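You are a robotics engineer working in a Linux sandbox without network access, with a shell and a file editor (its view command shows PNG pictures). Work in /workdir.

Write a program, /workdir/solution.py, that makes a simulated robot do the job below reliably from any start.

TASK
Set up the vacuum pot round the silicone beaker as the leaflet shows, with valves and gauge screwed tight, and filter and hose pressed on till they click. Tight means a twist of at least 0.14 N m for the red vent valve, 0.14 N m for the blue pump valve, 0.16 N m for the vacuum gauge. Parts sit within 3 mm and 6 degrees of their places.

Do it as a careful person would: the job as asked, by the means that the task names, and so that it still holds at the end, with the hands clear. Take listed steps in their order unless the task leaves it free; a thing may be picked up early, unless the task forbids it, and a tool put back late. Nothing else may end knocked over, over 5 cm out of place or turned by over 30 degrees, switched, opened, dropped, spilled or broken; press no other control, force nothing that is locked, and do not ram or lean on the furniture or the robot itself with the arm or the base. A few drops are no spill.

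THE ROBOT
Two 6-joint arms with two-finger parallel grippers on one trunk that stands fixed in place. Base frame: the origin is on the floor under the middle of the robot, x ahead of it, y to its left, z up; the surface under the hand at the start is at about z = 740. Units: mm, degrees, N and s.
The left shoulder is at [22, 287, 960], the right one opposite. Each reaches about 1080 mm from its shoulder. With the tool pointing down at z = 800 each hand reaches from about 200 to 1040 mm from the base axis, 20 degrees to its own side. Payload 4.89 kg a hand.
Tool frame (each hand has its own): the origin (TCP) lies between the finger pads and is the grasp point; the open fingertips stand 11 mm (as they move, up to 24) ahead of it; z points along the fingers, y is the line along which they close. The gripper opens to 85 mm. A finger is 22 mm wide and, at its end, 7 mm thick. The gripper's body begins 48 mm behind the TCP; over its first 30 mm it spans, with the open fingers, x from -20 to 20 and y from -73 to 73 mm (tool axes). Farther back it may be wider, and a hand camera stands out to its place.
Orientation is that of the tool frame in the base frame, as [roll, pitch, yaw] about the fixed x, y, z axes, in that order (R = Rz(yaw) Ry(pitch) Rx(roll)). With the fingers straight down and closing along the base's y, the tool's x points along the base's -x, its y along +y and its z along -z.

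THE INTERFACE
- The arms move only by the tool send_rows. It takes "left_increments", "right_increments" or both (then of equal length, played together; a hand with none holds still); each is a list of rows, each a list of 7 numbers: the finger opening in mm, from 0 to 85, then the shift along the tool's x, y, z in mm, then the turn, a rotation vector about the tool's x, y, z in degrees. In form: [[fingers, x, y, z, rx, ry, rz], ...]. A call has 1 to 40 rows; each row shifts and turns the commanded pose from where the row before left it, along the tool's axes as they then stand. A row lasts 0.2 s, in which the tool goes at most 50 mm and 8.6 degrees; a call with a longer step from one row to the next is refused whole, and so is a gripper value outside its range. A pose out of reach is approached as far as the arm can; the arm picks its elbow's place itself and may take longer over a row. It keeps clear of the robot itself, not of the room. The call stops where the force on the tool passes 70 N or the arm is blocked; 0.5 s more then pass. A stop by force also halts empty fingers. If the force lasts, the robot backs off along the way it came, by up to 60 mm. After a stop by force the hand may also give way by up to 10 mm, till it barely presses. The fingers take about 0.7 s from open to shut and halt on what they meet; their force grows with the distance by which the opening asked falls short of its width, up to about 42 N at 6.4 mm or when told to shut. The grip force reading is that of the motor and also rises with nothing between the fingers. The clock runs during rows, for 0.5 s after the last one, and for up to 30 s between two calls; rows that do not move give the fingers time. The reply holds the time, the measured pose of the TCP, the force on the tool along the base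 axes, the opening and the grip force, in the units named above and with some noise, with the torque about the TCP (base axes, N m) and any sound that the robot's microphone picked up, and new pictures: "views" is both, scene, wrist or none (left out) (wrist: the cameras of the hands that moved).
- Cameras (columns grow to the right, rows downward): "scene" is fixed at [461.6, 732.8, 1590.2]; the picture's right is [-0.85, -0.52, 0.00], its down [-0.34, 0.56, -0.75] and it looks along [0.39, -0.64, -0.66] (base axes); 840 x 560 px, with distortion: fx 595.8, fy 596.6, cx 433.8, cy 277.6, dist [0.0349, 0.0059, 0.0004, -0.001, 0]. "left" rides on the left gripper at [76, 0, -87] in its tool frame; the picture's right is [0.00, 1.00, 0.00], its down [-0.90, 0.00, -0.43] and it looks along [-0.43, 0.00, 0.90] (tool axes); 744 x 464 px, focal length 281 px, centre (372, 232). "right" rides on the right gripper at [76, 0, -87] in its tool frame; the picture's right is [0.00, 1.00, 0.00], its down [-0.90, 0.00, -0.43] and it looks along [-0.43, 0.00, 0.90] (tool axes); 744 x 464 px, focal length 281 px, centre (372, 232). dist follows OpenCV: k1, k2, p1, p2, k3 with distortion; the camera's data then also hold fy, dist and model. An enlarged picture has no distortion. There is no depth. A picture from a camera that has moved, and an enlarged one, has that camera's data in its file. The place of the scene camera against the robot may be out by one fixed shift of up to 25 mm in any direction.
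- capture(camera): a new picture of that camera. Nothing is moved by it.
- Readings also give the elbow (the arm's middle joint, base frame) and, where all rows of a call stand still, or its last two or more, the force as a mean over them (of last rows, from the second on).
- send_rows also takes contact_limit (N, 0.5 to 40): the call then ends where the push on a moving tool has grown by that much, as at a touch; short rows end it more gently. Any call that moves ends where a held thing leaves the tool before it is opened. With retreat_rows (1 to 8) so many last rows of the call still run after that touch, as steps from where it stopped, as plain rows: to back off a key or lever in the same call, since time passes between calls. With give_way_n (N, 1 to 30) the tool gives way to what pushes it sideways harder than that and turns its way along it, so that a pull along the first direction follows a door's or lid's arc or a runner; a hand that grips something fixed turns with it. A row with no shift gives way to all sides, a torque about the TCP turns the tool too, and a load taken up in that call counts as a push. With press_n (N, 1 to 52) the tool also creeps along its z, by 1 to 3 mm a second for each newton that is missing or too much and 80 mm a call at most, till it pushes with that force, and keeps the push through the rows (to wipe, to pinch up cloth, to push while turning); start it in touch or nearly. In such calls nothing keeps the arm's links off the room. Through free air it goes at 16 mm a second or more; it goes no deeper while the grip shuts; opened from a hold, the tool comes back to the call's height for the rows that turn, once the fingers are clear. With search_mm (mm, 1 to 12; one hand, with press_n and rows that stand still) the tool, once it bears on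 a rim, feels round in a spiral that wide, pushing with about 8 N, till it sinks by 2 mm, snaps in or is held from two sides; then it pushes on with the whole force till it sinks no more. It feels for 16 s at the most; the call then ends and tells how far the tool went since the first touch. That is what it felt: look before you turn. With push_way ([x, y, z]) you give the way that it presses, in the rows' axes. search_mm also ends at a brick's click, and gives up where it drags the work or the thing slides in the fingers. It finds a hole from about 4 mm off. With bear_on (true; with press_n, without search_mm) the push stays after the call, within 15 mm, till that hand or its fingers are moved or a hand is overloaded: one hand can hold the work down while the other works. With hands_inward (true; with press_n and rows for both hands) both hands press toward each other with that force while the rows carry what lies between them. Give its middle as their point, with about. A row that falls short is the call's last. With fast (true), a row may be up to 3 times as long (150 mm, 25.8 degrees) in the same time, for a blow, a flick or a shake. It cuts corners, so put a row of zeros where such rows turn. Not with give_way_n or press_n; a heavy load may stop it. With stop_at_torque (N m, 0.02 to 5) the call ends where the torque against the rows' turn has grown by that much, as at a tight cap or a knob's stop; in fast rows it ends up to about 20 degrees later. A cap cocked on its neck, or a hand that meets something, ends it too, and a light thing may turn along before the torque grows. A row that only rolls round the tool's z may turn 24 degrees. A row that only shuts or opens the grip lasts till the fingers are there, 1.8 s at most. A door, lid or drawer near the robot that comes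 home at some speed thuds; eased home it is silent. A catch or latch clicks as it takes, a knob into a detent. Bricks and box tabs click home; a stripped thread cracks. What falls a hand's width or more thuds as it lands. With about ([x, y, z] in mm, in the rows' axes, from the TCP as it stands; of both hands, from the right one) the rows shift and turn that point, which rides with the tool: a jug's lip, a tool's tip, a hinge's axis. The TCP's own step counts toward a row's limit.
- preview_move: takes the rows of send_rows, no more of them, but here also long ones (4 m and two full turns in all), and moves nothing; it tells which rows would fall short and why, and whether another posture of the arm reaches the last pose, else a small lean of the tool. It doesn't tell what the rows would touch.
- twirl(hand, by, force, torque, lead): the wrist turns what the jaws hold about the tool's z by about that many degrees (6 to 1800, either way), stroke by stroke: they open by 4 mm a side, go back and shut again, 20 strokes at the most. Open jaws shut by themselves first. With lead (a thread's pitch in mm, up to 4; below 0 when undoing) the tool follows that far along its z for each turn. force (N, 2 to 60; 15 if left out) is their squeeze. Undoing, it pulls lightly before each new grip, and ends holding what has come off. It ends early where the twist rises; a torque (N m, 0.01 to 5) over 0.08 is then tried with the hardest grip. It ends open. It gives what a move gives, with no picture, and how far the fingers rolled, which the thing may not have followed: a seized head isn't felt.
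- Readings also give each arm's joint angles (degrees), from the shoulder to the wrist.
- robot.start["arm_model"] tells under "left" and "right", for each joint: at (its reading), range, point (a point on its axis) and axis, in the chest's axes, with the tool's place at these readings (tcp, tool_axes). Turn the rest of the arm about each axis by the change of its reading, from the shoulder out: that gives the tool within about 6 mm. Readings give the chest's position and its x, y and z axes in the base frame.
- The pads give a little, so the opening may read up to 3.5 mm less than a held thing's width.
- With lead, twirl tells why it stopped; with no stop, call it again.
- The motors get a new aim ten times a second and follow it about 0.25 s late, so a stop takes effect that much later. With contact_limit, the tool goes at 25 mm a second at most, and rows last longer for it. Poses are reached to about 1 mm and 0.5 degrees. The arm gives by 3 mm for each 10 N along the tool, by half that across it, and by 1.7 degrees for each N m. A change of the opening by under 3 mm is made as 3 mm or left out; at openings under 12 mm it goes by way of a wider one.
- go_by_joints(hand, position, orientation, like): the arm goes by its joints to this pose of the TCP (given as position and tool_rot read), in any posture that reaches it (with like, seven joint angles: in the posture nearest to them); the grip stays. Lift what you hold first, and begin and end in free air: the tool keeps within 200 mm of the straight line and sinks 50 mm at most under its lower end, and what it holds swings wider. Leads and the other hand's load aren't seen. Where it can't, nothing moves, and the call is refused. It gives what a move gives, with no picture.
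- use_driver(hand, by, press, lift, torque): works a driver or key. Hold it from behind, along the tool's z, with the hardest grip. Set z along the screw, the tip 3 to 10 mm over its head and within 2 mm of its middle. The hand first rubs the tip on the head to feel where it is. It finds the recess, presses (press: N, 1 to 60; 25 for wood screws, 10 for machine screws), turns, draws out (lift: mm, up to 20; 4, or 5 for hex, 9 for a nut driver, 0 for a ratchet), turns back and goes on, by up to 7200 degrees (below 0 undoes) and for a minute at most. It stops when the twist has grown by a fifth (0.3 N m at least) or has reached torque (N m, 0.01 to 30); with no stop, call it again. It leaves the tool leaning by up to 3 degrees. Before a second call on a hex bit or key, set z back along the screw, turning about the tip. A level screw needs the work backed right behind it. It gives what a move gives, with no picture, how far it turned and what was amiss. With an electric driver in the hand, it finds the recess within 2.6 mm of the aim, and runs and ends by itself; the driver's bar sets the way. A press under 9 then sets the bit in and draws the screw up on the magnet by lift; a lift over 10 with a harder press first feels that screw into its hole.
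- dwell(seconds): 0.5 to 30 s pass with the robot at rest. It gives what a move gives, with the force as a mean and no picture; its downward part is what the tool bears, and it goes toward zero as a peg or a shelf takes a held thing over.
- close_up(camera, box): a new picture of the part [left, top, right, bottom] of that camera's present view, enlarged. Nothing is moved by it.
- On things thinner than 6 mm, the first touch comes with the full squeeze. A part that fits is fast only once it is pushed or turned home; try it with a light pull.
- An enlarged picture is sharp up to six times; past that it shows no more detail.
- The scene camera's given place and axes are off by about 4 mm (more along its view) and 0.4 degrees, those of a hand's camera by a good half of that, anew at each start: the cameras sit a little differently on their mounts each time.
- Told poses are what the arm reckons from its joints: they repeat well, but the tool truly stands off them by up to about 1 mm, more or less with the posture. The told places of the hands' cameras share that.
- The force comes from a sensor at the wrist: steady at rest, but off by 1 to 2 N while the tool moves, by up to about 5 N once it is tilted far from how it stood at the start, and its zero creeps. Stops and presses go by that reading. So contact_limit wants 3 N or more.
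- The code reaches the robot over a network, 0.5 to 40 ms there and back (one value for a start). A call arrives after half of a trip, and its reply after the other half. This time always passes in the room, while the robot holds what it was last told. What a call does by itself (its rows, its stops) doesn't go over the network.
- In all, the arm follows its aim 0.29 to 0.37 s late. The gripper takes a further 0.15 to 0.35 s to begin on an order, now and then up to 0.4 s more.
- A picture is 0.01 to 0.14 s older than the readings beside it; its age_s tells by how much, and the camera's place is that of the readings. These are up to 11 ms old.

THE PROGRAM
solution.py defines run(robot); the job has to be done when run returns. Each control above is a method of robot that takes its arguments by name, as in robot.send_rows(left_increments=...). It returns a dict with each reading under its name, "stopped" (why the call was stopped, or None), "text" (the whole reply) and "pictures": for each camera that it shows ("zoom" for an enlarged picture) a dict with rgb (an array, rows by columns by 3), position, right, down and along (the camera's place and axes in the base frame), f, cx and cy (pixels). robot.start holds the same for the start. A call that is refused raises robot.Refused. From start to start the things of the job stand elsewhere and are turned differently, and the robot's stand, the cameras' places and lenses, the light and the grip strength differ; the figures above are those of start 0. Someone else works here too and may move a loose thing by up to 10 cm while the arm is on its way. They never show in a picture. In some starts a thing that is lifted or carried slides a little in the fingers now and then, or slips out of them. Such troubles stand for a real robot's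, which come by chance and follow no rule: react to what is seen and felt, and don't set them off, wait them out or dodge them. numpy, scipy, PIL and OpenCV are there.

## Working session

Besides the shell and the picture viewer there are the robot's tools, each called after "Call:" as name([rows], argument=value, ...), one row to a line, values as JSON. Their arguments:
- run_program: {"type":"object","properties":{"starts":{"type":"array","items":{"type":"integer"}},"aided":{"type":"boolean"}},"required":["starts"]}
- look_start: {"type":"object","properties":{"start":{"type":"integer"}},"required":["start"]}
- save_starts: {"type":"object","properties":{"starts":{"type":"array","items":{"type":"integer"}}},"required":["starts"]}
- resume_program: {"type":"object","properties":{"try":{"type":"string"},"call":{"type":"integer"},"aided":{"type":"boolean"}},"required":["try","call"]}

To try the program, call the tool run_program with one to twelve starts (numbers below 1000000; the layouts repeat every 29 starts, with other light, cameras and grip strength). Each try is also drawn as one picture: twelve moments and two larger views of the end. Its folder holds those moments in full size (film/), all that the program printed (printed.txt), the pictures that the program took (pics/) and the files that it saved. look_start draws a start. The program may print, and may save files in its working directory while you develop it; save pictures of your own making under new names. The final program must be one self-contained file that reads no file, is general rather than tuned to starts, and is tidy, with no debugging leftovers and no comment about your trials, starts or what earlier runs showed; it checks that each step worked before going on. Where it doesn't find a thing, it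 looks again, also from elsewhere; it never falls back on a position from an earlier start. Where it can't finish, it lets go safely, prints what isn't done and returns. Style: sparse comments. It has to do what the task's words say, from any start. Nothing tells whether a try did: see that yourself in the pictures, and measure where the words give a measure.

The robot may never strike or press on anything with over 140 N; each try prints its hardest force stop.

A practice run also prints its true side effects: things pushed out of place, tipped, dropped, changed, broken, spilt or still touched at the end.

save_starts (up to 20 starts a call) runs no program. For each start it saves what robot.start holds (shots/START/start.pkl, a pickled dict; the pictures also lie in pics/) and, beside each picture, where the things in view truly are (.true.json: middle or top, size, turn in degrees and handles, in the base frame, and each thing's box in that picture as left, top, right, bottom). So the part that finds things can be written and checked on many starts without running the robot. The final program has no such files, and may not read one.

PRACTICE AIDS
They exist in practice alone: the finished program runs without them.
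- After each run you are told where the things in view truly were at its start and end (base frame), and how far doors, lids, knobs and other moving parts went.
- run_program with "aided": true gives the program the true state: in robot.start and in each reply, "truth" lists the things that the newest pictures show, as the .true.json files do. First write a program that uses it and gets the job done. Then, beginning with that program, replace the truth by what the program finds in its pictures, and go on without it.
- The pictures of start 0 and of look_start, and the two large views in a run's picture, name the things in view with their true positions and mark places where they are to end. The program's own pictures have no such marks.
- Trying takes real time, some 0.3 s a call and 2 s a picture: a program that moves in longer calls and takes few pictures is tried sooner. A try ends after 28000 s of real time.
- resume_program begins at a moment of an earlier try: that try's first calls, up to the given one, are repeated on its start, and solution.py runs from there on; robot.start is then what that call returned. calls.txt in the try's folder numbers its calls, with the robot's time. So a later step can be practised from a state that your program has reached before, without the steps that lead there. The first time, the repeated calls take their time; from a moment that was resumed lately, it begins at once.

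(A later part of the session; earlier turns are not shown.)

```bash
cd /workdir && ls src dev && wc -l src/* && cat src/h_job.py
```

```text
dev:
base0.py
data.py
dbg.py
e1.py
e10.py
e11.py
e12.py
e13.py
e14.py
e15.py
e16.py
e16b.py
e17.py
e18.py
e2.py
e3.py
e4.py
e5.py
e6.py
e7.py
e8.py
e9.py
hand.py
kin0.py
lib.py
mont.py
ortho.py
pics.py
t_bk.py
t_c.py
t_cal.py
t_cal2.py
t_det.py
t_dims.py
t_fing.py
t_fing2.py
t_fing3.py
t_fit.py
t_h.py
t_lid.py
t_or.py
t_plan.py
t_pv.py
t_why.py
t_why2.py
trace.py

src:
a_geometry.py
b_shapes.py
c_arm.py
d_vision.py
e_search.py
f_scene.py
g_plan.py
h_job.py
  142 src/a_geometry.py
  114 src/b_shapes.py
  191 src/c_arm.py
  258 src/d_vision.py
  145 src/e_search.py
   72 src/f_scene.py
  209 src/g_plan.py
  479 src/h_job.py
 1610 total


# ---------------------------------------------------------------- the job

SURVEY_HEIGHT = 1290.0
VIEWPOINTS = [(740, 460), (740, 230), (740, -30), (740, -260), (820, -130), (650, -130), (650, 110), (820, 110), (680, 350)]
PITCH = 1.35
TWISTS = {"red valve": 0.2, "blue valve": 0.2, "gauge": 0.22}
PUSH_FITS = ("filter", "coupler")
# Heights of a part's foot over its seat: when it is just set on, and when it has missed.
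LANDINGS = {"beaker": (0, 9.5), "gasket": (0, 7), "lid": (0, 7), "red valve": (4.2, 7.8), "blue valve": (4.2, 7.8),
            "gauge": (4.2, 7.8), "filter": (3, 14), "coupler": (3, 14)}


class Moved(Trouble):
    """A thing has been found away from where it was."""


@dataclass
class Held:
    name: str
    arm: Arm
    hold: Hold
    in_hand: np.ndarray
    origin: np.ndarray

    @property
    def pose(self):
        return self.arm.pose @ self.in_hand

    def tool_for(self, T):
        return T @ np.linalg.inv(self.in_hand)


def distance_between(name, A, B):
    marks = np.array([0 * Z, height_of(name) * Z, 30 * X if name in ("pot", "lid", "coupler") else 0 * X])
    return np.linalg.norm(apply(A, marks) - apply(B, marks), axis=1).max()


class Job:
    def __init__(self, robot):
        self.arms = [Arm(robot, "left"), Arm(robot, "right")]
        self.cameras = {arm: Camera(arm) for arm in self.arms}
        self.scene = Scene()
        self.planner = Planner(self.scene, self.arms)
        self.held, self.done = None, []

    # -------- moving

    def route(self, arm, goal):
        other = self.other(arm)
        if self.scene.bare is None:
            return arm.route(goal, Room(SURVEY_HEIGHT - 280, other.spheres(other.aim)))
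        return arm.route(goal, Room(self.scene.table, np.vstack([self.scene.spheres(), other.spheres(other.aim)])))

    def other(self, arm):
        return self.arms[1 - self.arms.index(arm)]

    def run_path(self, arm, path):
        if path is None:
            raise Trouble(f"no clear way for the {arm.name} arm")
        if not arm.play(path):
            raise Trouble(f"the {arm.name} arm stopped: {arm.reply['stopped']}")
        arm.rest()

    def park(self, arm):
        if not np.allclose(arm.aim, arm.parking):
            self.run_path(arm, self.route(arm, arm.parking))

    def go(self, arm, goal):
        self.park(self.other(arm))
        self.run_path(arm, self.route(arm, goal))

    def let_go(self, arm, opening, standoff=STANDOFF):
        arm.grip(opening)
        arm.load, self.held = NO_SPHERES, None
        arm.line(backed(arm.aim, standoff), 12)
        arm.rest()

    # -------- looking

    def look_down(self, arm, eye, like):
        """Brings the empty hand's camera to eye, looking straight down, with the hand turned about as given."""
        self.park(self.other(arm))
        turns = np.array([leaning(towards, 25) for towards in range(0, 360, 15)])
        tools = pose(turns, eye - turns @ CAMERA_PLACE)
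        costs = arm.strain(tools) + np.linalg.norm(turn_vector(turns @ like[:3, :3].T), axis=1) / 60
        for i in np.argsort(costs)[:min(4, np.isfinite(costs).sum())]:
            path = self.route(arm, tools[i])
            if path is not None:
                self.run_path(arm, path)
                return True
        return False

    def view_from(self, x, y):
        arm = self.arms[0 if y > 100 else 1]
        arm.opening, camera = 85.0, self.cameras[arm]
        if not self.look_down(arm, np.array([x, y, SURVEY_HEIGHT]), arm.parking):
            return camera, None
        if not camera.calibrated:
            camera.calibrate()
        return camera, camera.look()

    def survey(self):
        """Finds the table, the parts and what else is in the way."""
        scene, views = self.scene, []
        for count, (x, y) in enumerate(2 * VIEWPOINTS):
            if count >= 4 and all(map(scene.sure_of, SHAPES)) or count >= len(VIEWPOINTS) and len(scene.poses) == len(SHAPES):
                break
            camera, view = self.view_from(x, y)
            if view is not None:
                views.append(view)
                scene.table = scene.table or table_height(camera, view)
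                if scene.table:
                    scene.find(camera, view, SHAPES)
        if "pot" not in scene.poses:
            raise Trouble("the pot wasn't found")
        scene.measure_table(views)
        scene.first_places = [T[:2, 3] for T in scene.poses.values()]
        scene.tall, scene.low, scene.bare = clutter_of(views, scene.table, scene.things(), scene.poses["pot"][0, 3])

    def seek(self, name):
        """Looks for a lost part from above, first where it was last."""
        scene = self.scene
        last = scene.last_places.get(name, scene.poses["pot"][:2, 3])
        for x, y in sorted(VIEWPOINTS, key=lambda place: length(last - place)):
            camera, view = self.view_from(x, y)
            if view is not None:
                scene.find(camera, view, [name])
            if scene.sure_of(name):
                return
        if name not in scene.poses:
            raise Trouble(f"the {name} wasn't found")

    def locate(self, arm, name):
        """Looks closely at a loose part before it is taken."""
        scene, camera = self.scene, self.cameras[arm]
        expected, others = scene.poses[name], scene.things([name])
        view = camera.look(points_round(name, expected, 12))
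        fit = fit_resting([view], name, fit_resting([view], name, expected, others).pose, others, shift=2)
        if fit.score < SURE:
            fit = best([fit, scene.search(camera, camera.look(), name, scene.table, others)])
        if fit.score < LIKELY:
            scene.forget(name)
            raise Moved(f"the {name} is gone from its place")
        scene.note(name, fit)
        if distance_between(name, expected, fit.pose) > 9:
            raise Moved(f"the {name} has moved")
        return fit.pose

    def see_held(self, view):
        """Measures how the part lies in the fingers."""
        held = self.held
        tool, T = held.arm.pose, held.pose
        across = tool[:3, 1]
        along = unit(np.cross(across, T[:3, 2])) if abs(across @ T[:3, 2]) < 0.7 else tool[:3, 0]
        frame, pivot = np.c_[along, across, np.cross(along, across)], apply(tool, (fingertip(held.hold.width) - 7) * Z)
        droop = 2 if held.name == "gasket" else 0.5

        def fitted(T, play):
            return fit_solids([view], SHAPES[held.name], T, [play, 0.5, play, droop, 1.5 * play, 2], frame, pivot=pivot)

        fit = best([fitted(T, 1.2), fitted(fitted(T, 5).pose, 1.2)])
        if fit.score < LIKELY:
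            raise Trouble(f"the {held.name} doesn't show as it should in the fingers")
        held.in_hand = np.linalg.inv(tool) @ fit.pose
        held.arm.load = spheres_of(held.name, held.in_hand)

    def see_support(self, name, views):
        """Measures where the part's seat is."""
        scene, (support, place) = self.scene, SEATS[name]
        in_view = [(SHAPES[self.held.name], self.held.pose)] if self.held else []
        base = "lid" if name in PUSH_FITS else support
        fit = fit_resting(views, base, scene.poses[base], scene.things([base]) + in_view, shift=3, rise=1)
        if fit.score < 0.3:
            return False
        scene.note(base, fit)
        if base == "lid":
            T = scene.poses[support]
            near = [solid for solid in SHAPES[support] if length((solid.a - place)[:2]) < 1 and solid.rb < 30]
            fit = fit_solids(views, near, T, [0.7, 0.7, 0.5, 0, 0, 0], others=scene.things([support]) + in_view)
            if fit.score > LIKELY:
                scene.note(support, fit)
        return True

    def find_stack(self, camera, view):
        """Searches the view for the pot, by what lies on top of it."""
        scene = self.scene
        top = next(name for name in ("lid", "gasket", "pot") if name == "pot" or name in scene.built)
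        old = scene.poses[top]
        in_view = [(SHAPES[self.held.name], self.held.pose)] if self.held else []
        fit = scene.search(camera, view, top, old[2, 3], in_view)
        if fit.score < LIKELY:
            return False
        scene.note("pot", Fit(fit.pose @ np.linalg.inv(old) @ scene.poses["pot"], fit.score))
        if top == "gasket":
            guesses = [upright(scene.poses["pot"][:3, 3], yaw) for yaw in range(0, 180, 4)]
            scene.poses["pot"] = best_guess(view, "pot", guesses, scene.things(["pot"]) + in_view).pose
        return True

    def seek_stack(self):
        for x, y in sorted(VIEWPOINTS, key=lambda place: length(self.scene.poses["pot"][:2, 3] - place)):
            camera, view = self.view_from(x, y)
            if view is not None and self.find_stack(camera, view):
                return
        raise Trouble("the pot wasn't found")

    def inspect(self, name, views):
        """Checks that the part sits on its seat, and notes it as built if so."""
        scene, (rest, missed) = self.scene, LANDINGS[name]
        if not self.see_support(name, views):
            raise Trouble(f"what the {name} sits on doesn't show")
        seat, others = scene.seat(name), scene.things([name])
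        tilt = 1.5 if radius_of(name) > 80 else 3
        fit = fit_solids(views, SHAPES[name], scene.poses[name], [2, 2, 2.5, tilt, tilt, 4], others=others)
        offset, slant = fit.pose[:3, 3] - seat, angle_between(fit.pose[:3, 2], Z)
        sits = fit.score > 0.3 and length(offset[:2]) < 4 and offset[2] < (rest + missed) / 2 + 1 and slant < 1.2 * tilt + 0.2
        if name in scene.built:
            scene.built.remove(name)
        if not sits:
            scene.note(name, fit) if fit.score > LIKELY else scene.forget(name)
            raise Trouble(f"the {name} doesn't sit right")
        height = np.clip(offset[2], 0, rest)
        level = upright(np.r_[middle_of(name, fit.pose)[:2], seat[2] + height], azimuth(fit.pose[:3, 0]))
        scene.note(name, fit_resting(views, name, level, others, shift=1))
        scene.built.append(name)

    # -------- handling

    def take(self, name, plan):
        scene, arm, hold = self.scene, plan.arm, plan.grasp.hold
        arm.opening = hold.opening
        self.go(arm, backed(resting(scene.poses[name]) @ plan.grasp.tool, STANDOFF))
        T = self.locate(arm, name)
        tool = resting(T) @ plan.grasp.tool
        self.planner.failed.append(tool)
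        self.reach(arm, tool)
        if not -4 < arm.grip(hold.squeeze) - hold.width < 2.5:
            self.let_go(arm, hold.opening)
            raise Trouble(f"the grip on the {name} has the wrong width")
        fit = fit_resting([self.cameras[arm].look(points_round(name, T, 8))], name, T, shift=2)
        T = fit.pose if fit.score > LIKELY else T
        self.held = Held(name, arm, hold, np.linalg.inv(arm.pose) @ T, T)
        arm.load = spheres_of(name, self.held.in_hand)
        scene.forget(name)
        arm.line(shifted(arm.aim, 30 * Z), 8)
        self.check_grip()

    def reach(self, arm, tool):
        """Goes in along the fingers, feeling for anything in the way."""
        start = arm.aim
        stops = [start, backed(tool, length((start - tool)[:3, 3]) - 8), backed(tool, 12), tool]
        arm.play(np.concatenate([between(A, B, step, 3) for A, B, step in zip(stops, stops[1:], (4, 4, 2))]), contact_limit=6)
        if length((arm.pose - tool)[:3, 3]) > 3:
            arm.line(stops[1], 12)
            raise Trouble("something is in the fingers' way")

    def check_grip(self):
        if not self.holding():
            raise Trouble(f"the {self.held.name} has left the fingers")

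    def holding(self):
        held = self.held
        return held.arm.width > held.hold.width - 4 and "left the tool" not in held.arm.reply["text"]

    def carry(self, T):
        self.go(self.held.arm, self.held.tool_for(T))
        self.check_grip()

    def lower(self, T, limit=4.5):
        """Lowers the held part towards T till it bears; tells how far above T it is then."""
        self.held.arm.line(self.held.tool_for(T), 1.2, contact_limit=limit)
        self.check_grip()
        return self.held.pose[2, 3] - T[2, 3]

    def put_down(self, goal):
        held, scene = self.held, self.scene
        self.carry(shifted(goal, 30 * Z))
        self.see_held(self.cameras[held.arm].look(points_round(held.name, held.pose, 12)))
        held.arm.line(held.tool_for(shifted(goal, 8 * Z)), 4, contact_limit=6)
        self.lower(shifted(goal, -5 * Z))
        scene.note(held.name, Fit(goal, SURE))
        self.let_go(held.arm, held.hold.opening)

    def hover(self, name, goal):
        """Brings the held part just over its seat, by sight. Returns its pose on the seat."""
        held, scene = self.held, self.scene
        arm, camera = held.arm, self.cameras[held.arm]
        for _ in range(3):
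            self.carry(shifted(goal, hover_of(name) * Z))
            views = [camera.look()]
            self.see_held(views[0])
            if self.see_support(name, views):
                break
            if not self.find_stack(camera, views[0]):
                scene.stack_lost = True
                raise Trouble("the pot is gone from its place")
            cost, goal = self.planner.goal_for(arm, name, arm.pose, held.pose, held.hold.opening, *self.planner.seats(name))
            if not np.isfinite(cost):
                raise Trouble(f"no way to put the {name} on")
        else:
            raise Trouble(f"what the {name} goes on doesn't show")
        goal = pose(goal[:3, :3], scene.seat(name))
        arm.line(held.tool_for(shifted(goal, (hover_of(name) - 10) * Z)), 5)
        if not arm.line(held.tool_for(shifted(goal, (LANDINGS[name][1] + 9) * Z)), 5, contact_limit=8):
            raise Trouble(f"the {name} has met something on its way down")
        arm.rest()
        views.append(camera.look(np.vstack([points_round(name, T, 15) for T in (held.pose, goal)])))
        self.see_held(views[1])
        self.see_support(name, views)
        return pose(goal[:3, :3], scene.seat(name))

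    def set_on(self, name, goal):
        """Lowers the held part onto its seat, feeling round if it misses."""
        held, (rest, missed) = self.held, LANDINGS[name]
        arm, goal = held.arm, self.hover(name, goal)
        sight = azimuth(goal[:3, 3] - apply(arm.pose, CAMERA_PLACE))
        for size, angle in [(0, 0)] + [(1.4, angle) for angle in (0, 180, 90, 270)] + [(2.6, angle) for angle in (0, 180, 60, 240, 120, 300)]:
            trial = shifted(goal, size * heading(sight + angle))
            arm.line(held.tool_for(shifted(trial, (missed + 4) * Z)), 3)
            if self.lower(shifted(trial, (rest - 6) * Z)) - 6 < (missed - rest) / 2:
                return
            arm.line(shifted(arm.aim, 4 * Z), 3)
        raise Trouble(f"the {name} doesn't go on")

    def put_on(self, name):
        """Takes the part from the table and leaves it on its seat."""
        scene = self.scene
        if name not in scene.poses:
            self.seek(name)
        plan = self.planner.bring(name)
        self.take(name, plan)
        if not plan.final:
            self.put_down(plan.goal)
            self.planner.failed.pop()
            raise Moved(f"the {name} now lies where it is easier to take")
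        arm, held = plan.arm, self.held
        self.set_on(name, plan.goal)
        if name in PUSH_FITS:
            arm.sounds = ""
            arm.line(shifted(arm.aim, -12 * Z), 1.0, contact_limit=25)
            if self.clicked(arm):
                self.done.append(name)
        scene.note(name, Fit(upright(scene.seat(name) + LANDINGS[name][0] * Z, azimuth(held.pose[:3, 0])), SURE))
        scene.built.append(name)
        self.let_go(arm, held.hold.opening)
        if name not in TWISTS:
            views = [self.cameras[arm].look()]
            if self.look_down(arm, scene.seat(name) + (height_of(name) + 190) * Z, arm.aim):
                views.append(self.cameras[arm].look(points_round("pot", shifted(scene.poses["pot"], 90 * Z), 10)))
            self.inspect(name, views)

    @staticmethod
    def clicked(arm):
        return "snap" in arm.sounds or "click" in arm.sounds

    def press(self, name):
        """Pushes the part home with the shut fingertips."""
        top = height_of(name) * Z

        def tool_at(lean):
            R = leaning(0, lean)
            return pose(R, top - R @ [-8 * (lean > 0), 0, fingertip(0)])

        arm, (tool,) = self.planner.stroke(name, tool_at, 0, [1])
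        arm.opening = 0.0
        self.go(arm, shifted(tool, 40 * Z))
        self.inspect(name, [self.cameras[arm].look()])
        tool = shifted(tool, self.scene.poses[name][:3, 3] - (tool @ np.linalg.inv(tool_at(angle_between(tool[:3, 2], -Z).round())))[:3, 3])
        arm.line(shifted(tool, 8 * Z), 8)
        arm.sounds = ""
        arm.line(shifted(tool, -18 * Z), 1.0, contact_limit=38)
        arm.line(shifted(tool, 40 * Z), 8)
        if not self.clicked(arm):
            raise Trouble(f"the {name} hasn't clicked")

    def screw(self, name):
        """Turns the part down, stroke by stroke, till the wrist feels the twist asked for."""
        scene, hold = self.scene, STANDING_HOLDS[name]
        arm, tools = self.planner.stroke(name, lambda lean: pinch(leaning(0, lean), hold.at * Z, hold.floor, hold.width),
                                         hold.opening, [40, 30, 20, 12, 8])
        tools = shifted(tools, -scene.poses[name][:3, 3])
        arm.opening, views = hold.opening, []
        for tool in tools[[min(30, len(tools) - 1), 0]]:
            self.go(arm, backed(shifted(tool, scene.poses[name][:3, 3]), SHORT_STANDOFF))
            views.append(self.cameras[arm].look(points_round(name, scene.poses[name], 35)))
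        self.inspect(name, views)
        foot, lowest = scene.poses[name][:3, 3].copy(), scene.seat(name)[2] - 1
        self.reach(arm, shifted(tools[0], foot))
        sink = PITCH / 60 * np.arange(len(tools))[:, None] * Z
        for _ in range(0, 330, len(tools) - 1):
            if abs(arm.grip(0) - hold.width) > 3:
                self.let_go(arm, hold.opening, SHORT_STANDOFF)
                raise Trouble(f"the grip on the {name} has the wrong width")
            arm.rest()
            zero = arm.reading("wrist_torque")[2]
            stroke = shifted(tools, foot - sink)
            ran = arm.play(stroke[1:], stop_at_torque=0.08)
            tight = self.tighten(arm, name, foot, zero, ran)
            foot[2] = max(lowest, foot[2] + arm.aim[2, 3] - stroke[0, 2, 3])
            if tight:
                scene.poses[name] = upright(np.r_[foot[:2], scene.seat(name)[2]])
                return self.let_go(arm, hold.opening, SHORT_STANDOFF)
            arm.grip(hold.opening)
            back = shifted(tools, foot)
            reached = np.linalg.norm((back - arm.aim)[:, :3, :3], axis=(1, 2)).argmin()
            arm.play(back[reached::-1])
        self.let_go(arm, hold.opening, SHORT_STANDOFF)
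        raise Trouble(f"the {name} doesn't get tight")

    def tighten(self, arm, name, foot, zero, ran):
        """Goes on in small steps while the twist is high; tells whether it has reached its aim."""
        for _ in range(30):
            arm.rest()
            twist = arm.reading("wrist_torque")[2] - zero
            if twist >= TWISTS[name]:
                return True
            step = about(foot, -np.clip(60 * (TWISTS[name] - twist), 2, 5) * Z) @ arm.aim
            if twist < 0.07 and ran or not arm.follows(np.array([arm.aim, step])) or not arm.play(step[None]):
                break
        return False

    # -------- the steps

    def recover(self):
        """Empties the hand after a mishap."""
        held, scene = self.held, self.scene
        if held and not self.holding():
            scene.last_places[held.name] = held.pose[:2, 3]
            held.arm.load, self.held = NO_SPHERES, None
        elif held:
            held.arm.line(shifted(held.arm.aim, 20 * Z), 6)
            self.put_down(held.origin)
        if scene.stack_lost:
            self.seek_stack()
            scene.stack_lost = False

    def mount(self, name):
        failures = 0
        while name not in self.done:
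            try:
                self.recover()
                if name not in self.scene.built:
                    self.put_on(name)
                if name in TWISTS:
                    self.screw(name)
                elif name in PUSH_FITS and name not in self.done:
                    self.press(name)
                self.done.append(name)
            except Trouble as trouble:
                print(f"{name}: {trouble}")
                failures += 1 if isinstance(trouble, Moved) else 2
                if failures > 12:
                    raise

    def finish(self):
        """Lets go of anything held and takes the hands away."""
        try:
            self.recover()
        except Trouble:
            if self.held:
                self.held.arm.line(shifted(self.held.arm.aim, -300 * Z), 3, contact_limit=5)
                self.let_go(self.held.arm, self.held.hold.opening)
        for arm in self.arms:
            try:
                self.park(arm)
            except Trouble:
                arm.line(backed(arm.aim, STANDOFF), 10, contact_limit=10)


def run(robot):
    job = Job(robot)
    try:
        job.survey()
        for name in SEATS:
            job.mount(name)
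    except (Trouble, robot.Refused) as trouble:
        print(f"Stopped, as {trouble}. Not done: {', '.join(name for name in SEATS if name not in job.done)}.")
    job.finish()
```

```bash
cd /workdir && cat src/a_geometry.py src/b_shapes.py src/c_arm.py
```

```text
"""Sets up the vacuum pot: beaker, gasket, lid, valves, gauge, filter and hose.

Units are mm, degrees, N and N m. Poses are 4 x 4 matrices in the base frame. A part's own
frame has its origin in the middle of its foot and its z along its axis.
"""
from dataclasses import dataclass, replace
from itertools import product

import cv2
import numpy as np
from scipy.spatial.transform import Rotation

X, Y, Z = np.eye(3)
NO_SPHERES = np.zeros((0, 4))


class Trouble(Exception):
    """A step did not work."""


# ---------------------------------------------------------------- geometry

def unit(v):
    return v / np.linalg.norm(v, axis=-1, keepdims=True)


def length(v):
    return float(np.linalg.norm(v))


def heading(angle):
    a = np.radians(angle)
    return np.stack([np.cos(a), np.sin(a), 0 * a], -1)


def azimuth(v):
    return np.degrees(np.arctan2(v[..., 1], v[..., 0]))


def wrap(angle):
    return (angle + 180) % 360 - 180


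def angle_between(a, b):
    return np.degrees(np.arccos(np.clip(unit(a) @ unit(b), -1, 1)))


def turn(vector):
    return Rotation.from_rotvec(vector, degrees=True).as_matrix()


def turn_vector(R):
    return Rotation.from_matrix(R).as_rotvec(degrees=True)


def pose(R, point):
    T = np.zeros(np.broadcast_shapes(np.shape(R)[:-2], np.shape(point)[:-1]) + (4, 4))
    T[..., :3, :3], T[..., :3, 3], T[..., 3, 3] = R, point, 1
    return T


def upright(point, yaw=0.0):
    return pose(turn(np.multiply.outer(yaw, Z)), point)


def lying(point, towards):
    axis = heading(towards)
    return pose(np.c_[Z, np.cross(axis, Z), axis], point)


def shifted(T, by):
    return pose(T[..., :3, :3], T[..., :3, 3] + by)


def backed(T, distance):
    return shifted(T, -distance * T[..., :3, 2])


def about(point, vector):
    R = turn(vector)
    return pose(R, point - R @ point)


def apply(T, points):
    return points @ T[:3, :3].T + T[:3, 3]


def leaning(towards, lean, camera_high=True):
    """Tool orientation with the wrist leaning towards an azimuth."""
    out, sin, cos = heading(towards), np.sin(np.radians(lean)), np.cos(np.radians(lean))
    z = -out * sin - Z * cos
    x = (Z * sin - out * cos) * (1 if camera_high else -1)
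    return np.c_[x, np.cross(z, x), z]


def between(A, B, step, swing, laps=0):
    """Poses from A to B; the turn about the vertical is made as such, so level things stay level."""
    qz, qw = Rotation.from_matrix(B[:3, :3] @ A[:3, :3].T).as_quat()[2:]
    yaw = wrap(2 * np.degrees(np.arctan2(qz, qw))) + 360 * laps
    rest = turn_vector(A[:3, :3].T @ turn(-yaw * Z) @ B[:3, :3])
    way = B[:3, 3] - A[:3, 3]
    rate = np.hypot(yaw, length(rest)) + abs(rest @ A[2, :3])
    count = int(np.ceil(max(1, length(way) / step, rate / swing)))
    t = np.arange(1, count + 1)[:, None] / count
    return pose(turn(t * yaw * Z) @ A[:3, :3] @ turn(t * rest), A[:3, 3] + t * way)


# ---------------------------------------------------------------- the hand's shape

def fingertip(opening):
    """How far the fingertips stand ahead of the TCP."""
    return np.sqrt(57.15 ** 2 - (opening / 2 - 6) ** 2) - 32.83


def hand_boxes(opening):
    """Low and high corners in the tool frame, for the half of the hand with y > 0."""
    gap, tip = opening / 2, fingertip(opening)
    return np.array([
        [[-11, gap, tip - 38], [11, gap + 7, tip]],
        [[-11, gap, tip - 45], [11, gap + 14, tip - 7]],
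        [[-15, gap, tip - 60], [15, gap + 31, tip - 44]],
        [[-19, 0, -58], [19, min(gap + 42, 78), min(tip - 58, -44)]],
        [[-21, 0, -100], [21, 75, -55]],
        [[-38, 0, -150], [38, 42, -100]],
        [[66, 0, -122], [100, 15, -89]],
        [[38, 0, -134], [75, 8, -108]],
        [[-58, 0, -128], [-32, 15, -88]]])


def corners(boxes):
    return np.stack([boxes[..., choice, [0, 1, 2]] for choice in product((0, 1), repeat=3)], -2)


def box_distance(points, low, high):
    out = np.maximum(low - points, points - high)
    return np.linalg.norm(np.maximum(out, 0), axis=-1) + np.minimum(out.max(-1), 0)


def segment_distance(points, a, b):
    d, v = (b - a)[:, None], points - a[:, None]
    t = np.clip((v * d).sum(-1) / (d * d).sum(-1), 0, 1)
    return np.linalg.norm(v - t[..., None] * d, axis=-1)


# ---------------------------------------------------------------- the parts' shapes

@dataclass
class Solid:
    """A cone's frustum from a to b, perhaps with a bore; paint names its colour, if it has a plain one."""
    a: np.ndarray
    b: np.ndarray
    ra: float
    rb: float
    paint: str = ""
    bore: float = 0.0
    rim: bool = True
    opaque: bool = True

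    def circle(self, end, radius, count):
        axis = unit(self.b - self.a)
        first = unit(np.cross(axis, Y if abs(axis[1]) < 0.9 else X))
        return end + radius * heading(np.arange(count) * 360 / count)[:, :2] @ [first, np.cross(axis, first)]

    def hull_points(self):
        return np.vstack([self.circle(self.a, self.ra, 64), self.circle(self.b, self.rb, 64)])

    def spheres(self):
        outer, span = max(self.ra, self.rb), length(self.b - self.a)
        size = min(outer, max(span / 2, 3), 0.25 * outer + 1.5, 5 if self.bore else 10)
        found = []
        for t in np.linspace(min(size / span, 0.5), max(1 - size / span, 0.5), int(np.ceil(span / (1.5 * size)))):
            radius = self.ra + t * (self.rb - self.ra) - size
            for r in np.arange(radius, self.bore - 0.01, -2.5 * size) if radius > self.bore else [max(radius, 0)]:
                found.append(self.circle(self.a + t * (self.b - self.a), r, int(4 * r / size) + 1))
        points = np.vstack(found)
        return np.c_[points, np.full(len(points), size)]


def post(low, high, radius, paint="", top=None, at=0 * Z, **more):
    return Solid(at + low * Z, at + high * Z, radius, top or radius, paint, **more)


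def handle(side):
    bends = np.array([[83, -27, 72], [108, -26, 72], [114, -19, 72], [114, 19, 72], [108, 26, 72], [83, 27, 72]])
    return [Solid(a, b, 3.3, 3.3) for a, b in zip(bends * [side, 1, 1], bends[1:] * [side, 1, 1])]


def port(paint, at):
    return [post(15, 18.1, 14.9, paint, at=at), post(18.1, 25, 4.3, "brass", at=at)]


def valve(paint):
    return [post(0, 11.2, 9.9, "brass"), post(13.4, 35.2, 13.45, paint), post(35.2, 39.5, 8),
            post(39.5, 51.6, 4.5, "brass"), post(51.6, 54, 4.5, "brass", top=2.6)]


PORTS = {"red": -60 * X, "blue": 60 * X}
SHAPES = {
    "pot": [post(3, 100.5, 85, bore=83, rim=False), post(100.5, 102, 88.5, bore=83), post(8, 17.5, 31, bore=25),
            *handle(1), *handle(-1)],
    "beaker": [post(0, 78.5, 23.5, top=27.1, bore=26.6, rim=False), post(78.5, 80, 28.5, bore=26.7)],
    "gasket": [post(0, 18, 96.5, "red", bore=91.3), post(7, 11, 91.3, bore=79.8)],
    "lid": [post(2, 15, 88.4, opaque=False), post(15, 35, 15.7), post(35, 42, 4.3, "brass"),
            *port("red", PORTS["red"]), *port("blue", PORTS["blue"])],
    "red valve": valve("red"),
    "blue valve": valve("blue"),
    "gauge": [post(0, 11, 9.9, "brass"), post(18.8, 34, 23.2), post(34, 39, 23.5, bore=21.1)],
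    "filter": [post(0, 16.3, 9.25, "red"), post(16.3, 20.2, 9.5, "bronze"), post(20.2, 36, 8.65, "bronze", top=7.35)],
    "coupler": [post(0, 15.7, 9.25, "blue"), post(15.7, 35.3, 9.3),
                Solid(np.array([9.3, 0, 27.5]), np.array([20, 0, 27.5]), 4.7, 4.7),
                Solid(np.array([20, 0, 27.5]), np.array([26, 0, 27.5]), 3.7, 3.7, "blue")],
}
# For each part in the leaflet's order: what it goes on, and where in that part's frame.
SEATS = {
    "beaker": ("pot", 8 * Z),
    "gasket": ("pot", 95 * Z),
    "lid": ("gasket", 11 * Z),
    "red valve": ("lid", PORTS["red"] + 17.6 * Z),
    "blue valve": ("lid", PORTS["blue"] + 17.6 * Z),
    "gauge": ("lid", 35 * Z),
    "filter": ("red valve", 39.7 * Z),
    "coupler": ("blue valve", 39.7 * Z),
}
LYING = ("red valve", "blue valve", "filter", "coupler")
SPHERES = {name: np.vstack([solid.spheres() for solid in solids]) for name, solids in SHAPES.items()}


def spheres_of(name, T):
    return np.c_[apply(T, SPHERES[name][:, :3]), SPHERES[name][:, 3]]


def height_of(name):
    return max(solid.b[2] for solid in SHAPES[name])


def radius_of(name):
    return max(solid.rb for solid in SHAPES[name])


def middle_of(name, T):
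    return apply(T, height_of(name) / 2 * Z)


def points_round(name, T, margin):
    """The corners of a box round the part."""
    centres, radii = np.split(spheres_of(name, T), [3], 1)
    return corners(np.array([(centres - radii).min(0) - margin, (centres + radii).max(0) + margin]))


def stands(T):
    return T[2, 2] > 0.7


def resting(T):
    """The level frame at a part's foot; its x runs along the part if that lies."""
    return upright(T[:3, 3], azimuth(T[:3, 0 if stands(T) else 2]))


# ---------------------------------------------------------------- arms

UPPER_ARM, FOREARM, WRIST_OFFSET, WRIST_LINK, HAND_LENGTH = 425.0, 392.0, 134.0, 100.0, 242.1
JOINT_LOW = np.array([-160, -80, 12, -55, 22, -171])
JOINT_HIGH = np.array([160, 105, 150, 255, 141, 171])


@dataclass
class Room:
    """What an arm has to keep clear of: the table top and spheres (x, y, z, radius)."""
    table: float
    spheres: np.ndarray


class Arm:
    def __init__(self, robot, name):
        self.robot, self.name = robot, name
        self.side = 1 if name == "left" else -1
        self.base = np.add(robot.start["chest position"], robot.start["arm_model"][name]["point"][0])
        self.reply = robot.start
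        self.aim = self.pose
        self.opening = min(85.0, self.width)
        self.load = NO_SPHERES
        self.sounds = ""
        self.parking = pose(leaning(90 * self.side, 25), np.array([600, 520 * self.side, 1200]))

    def reading(self, what):
        return np.asarray(self.reply[f"{self.name}_{what}"], float)

    @property
    def pose(self):
        return pose(Rotation.from_euler("xyz", self.reading("tool_rot"), degrees=True).as_matrix(),
                    self.reading("position"))

    @property
    def width(self):
        return float(self.reading("gripper_width"))

    def solve(self, T):
        """Joint angles, the points elbow to flange, and whether each pose is within reach."""
        x, z = T[:, :3, 0], T[:, :3, 2]
        wrist = T[:, :3, 3] - HAND_LENGTH * z - self.base
        radius = np.maximum(np.hypot(wrist[:, 0], wrist[:, 1]), WRIST_OFFSET)
        pan = azimuth(wrist) + self.side * np.degrees(np.arcsin(WRIST_OFFSET / radius))
        out, across = heading(pan), heading(pan + 90)
        link = unit(np.cross(z, across) + 1e-9)
        bend = wrist - WRIST_LINK * link
        far, high = (bend * out).sum(1), bend[:, 2]
        cosine = (far ** 2 + high ** 2 - UPPER_ARM ** 2 - FOREARM ** 2) / (2 * UPPER_ARM * FOREARM)
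        q3 = np.arccos(np.clip(cosine, -1, 1))
        q2 = np.arctan2(far, high) - np.arctan2(FOREARM * np.sin(q3), UPPER_ARM + FOREARM * np.cos(q3))
        droop = (np.arctan2((link * out).sum(1), link[:, 2]) + np.pi / 2) % (2 * np.pi) - np.pi / 2
        q5 = np.arccos(-self.side * (z * across).sum(1))
        q6 = self.side * np.arctan2((np.cross(link, x) * z).sum(1), -(link * x).sum(1))
        q = np.c_[-self.side * pan, np.degrees(np.c_[q2, q3, q2 + q3 + np.pi / 2 - droop, q5, q6])]
        elbow = UPPER_ARM * (np.sin(q2)[:, None] * out + np.cos(q2)[:, None] * Z)
        chain = np.stack([elbow, bend + self.side * WRIST_OFFSET * across, bend, wrist, wrist + 55 * z], 1)
        reachable = (radius > 300) & (q > JOINT_LOW).all(1) & (q < JOINT_HIGH).all(1)
        camera = T[:, :3, :3] @ [85, 0, -108] + T[:, :3, 3] - self.base
        reachable &= segment_distance(camera[:, None], chain[:, 0], chain[:, 1])[:, 0] > 85
        return q, chain + self.base, reachable

    def clearance(self, T, room, opening=None, load=NO_SPHERES, tips_to_table=0.0):
        """Least distance of arm, hand and load from the room at each pose; -inf out of reach."""
        _, chain, reachable = self.solve(T)
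        result = np.full(len(T), -np.inf)
        if not reachable.any():
            return result
        T, chain = T[reachable], chain[reachable]
        centres, radii = room.spheres[:, :3], room.spheres[:, 3]
        boxes = hand_boxes(self.width if opening is None else opening)
        points = corners(boxes)
        heights = np.concatenate([points, points * [1, -1, 1]], 1) @ T[:, 2, :3].T + T[:, 2, 3] - room.table
        heights[:2] += tips_to_table
        gap = np.minimum(heights.min((0, 1)), chain[:, 1:, 2].min(1) - 65 - room.table)
        if len(load):
            gap = np.minimum(gap, (T[:, 2, :3] @ load[:, :3].T - load[:, 3]).min(1) + T[:, 2, 3] - room.table)
        for i, (tool, links) in enumerate(zip(T, chain)):
            if gap[i] < 0 or not len(radii):
                continue
            local = (centres - tool[:3, 3]) @ tool[:3, :3]
            near = np.linalg.norm(local, axis=1) - radii < 230
            tall = centres[:, 2] + radii > links[:, 2].min() - 110
            if near.any():
                mirrored = np.c_[local[near, 0], abs(local[near, 1]), local[near, 2]]
                gap[i] = min(gap[i], (box_distance(mirrored[:, None], boxes[:, 0], boxes[:, 1]).min(1) - radii[near]).min())
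                if len(load):
                    apart = np.linalg.norm(local[near, None] - load[:, :3], axis=2) - load[:, 3]
                    gap[i] = min(gap[i], (apart.min(1) - radii[near]).min())
            if tall.any():
                gap[i] = min(gap[i], (segment_distance(centres[tall], links[:-1], links[1:]) - radii[tall] - 62).min())
        result[reachable] = gap
        return result

    def strain(self, T):
        """Grows as joints near their limits; inf out of reach."""
        q, _, reachable = self.solve(T)
        margin = np.minimum(q - JOINT_LOW, JOINT_HIGH - q)
        return np.where(reachable, ((1 - margin / 20).clip(0) ** 2).sum(1), np.inf)

    def follows(self, path):
        q, _, reachable = self.solve(path)
        return reachable[1:].all() and abs(np.diff(q, axis=0)).max() < 40

    def send(self, rows, **options):
        rows = [[float(v) for v in row] for row in rows]
        self.reply = self.robot.send_rows(**{f"{self.name}_increments": rows}, **options)
        self.sounds += "".join(line for line in self.reply["text"].splitlines() if "heard" in line)
        return not self.reply["stopped"] and "out of reach" not in self.reply["text"]

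    def play(self, path, **options):
        """Runs through the poses; tells whether it got to the last one."""
        for first in range(0, len(path), 40):
            poses = np.concatenate([self.aim[None], path[first:first + 40]])
            steps = np.linalg.inv(poses[:-1]) @ poses[1:]
            rows = np.c_[np.full(len(steps), self.opening), steps[:, :3, 3], turn_vector(steps[:, :3, :3])]
            if not self.send(rows, **options):
                passed = np.concatenate([poses[:1]] + [between(A, B, 0.2, 0.2) for A, B in zip(poses, poses[1:])])
                misses = np.linalg.norm((passed - self.pose)[:, :3] * [40, 40, 40, 1], axis=(1, 2))
                self.aim = passed[misses.argmin()] if misses.min() < 4 else self.pose
                return False
            self.aim = poses[-1]
        return True

    def line(self, goal, step=20.0, **options):
        return self.play(between(self.aim, goal, step, 8.0), **options)

    def rest(self, rows=2):
        self.send([[self.opening, 0, 0, 0, 0, 0, 0]] * rows)

    def grip(self, opening):
        self.opening = opening
        self.rest(1)
        return self.width

    def spheres(self, T):
        chain = np.vstack([self.solve(T[None])[1][0], T[:3, 3]])
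        points = np.vstack([np.linspace(a, b, 5) for a, b in zip(chain, chain[1:])])
        return np.c_[points, np.full(len(points), 80)]

    def route(self, goal, room):
        """A clear path from the present aim to the goal, or None."""
        start, opening, loaded = self.aim, max(self.opening, self.width), len(self.load) > 0
        ends = self.clearance(np.array([start, goal]), room, opening, self.load)
        if ends[1] == -np.inf:
            return None
        spare = np.minimum(ends - 1.5, 20).clip(-100)

        def leg(A, B):
            for laps in (0, 1, -1):
                path = between(A, B, 30 if loaded else 45, 6 if loaded else 8.2, laps)
                if self.follows(np.concatenate([A[None], path])):
                    fine = between(A, B, 15, 5, laps)
                    away = [np.linalg.norm(fine[:, :3, 3] - end[:3, 3], axis=1) for end in (start, goal)]
                    need = np.minimum(20, np.minimum(spare[0] + 0.15 * away[0], spare[1] + 0.15 * away[1]))
                    return path if (self.clearance(fine, room, opening, self.load) >= need).all() else None
            return None

        def raised(T, height, inward):
            toward_base = unit((self.base - T[:3, 3]) * [1, 1, 0])
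            return shifted(T, max(0, room.table + height - T[2, 3]) * Z + inward * toward_base)

        def detours():
            if length((goal - start)[:2, 3]) < 60:
                yield []
            for height, inward in product((190, 240, 300, 140), (0, 50, 120)):
                yield [raised(start, height, inward), raised(goal, height, inward)]
            rng = np.random.default_rng(0)
            for _ in range(150):
                height = rng.uniform(170, 340)
                middle = self.base + rng.uniform(450, 720) * heading(-self.side * rng.uniform(0, 35))
                middle[2] = room.table + height + 30
                yaw = rng.uniform(-180, 180)
                R = turn(yaw * Z) @ start[:3, :3] if loaded else leaning(yaw, 0)
                up, over = (raised(T, height, rng.uniform(0, 150)) for T in (start, goal))
                yield [up, pose(R, middle), over]

        for stops in detours():
            stops = [T for T in stops if not np.allclose(T, start) and not np.allclose(T, goal)]
            if stops and not self.solve(np.array(stops))[2].all():
                continue
            legs = []
            for A, B in zip([start] + stops, stops + [goal]):
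                legs.append(leg(A, B))
                if legs[-1] is None:
                    break
            else:
                return np.concatenate(legs)
        return None
```

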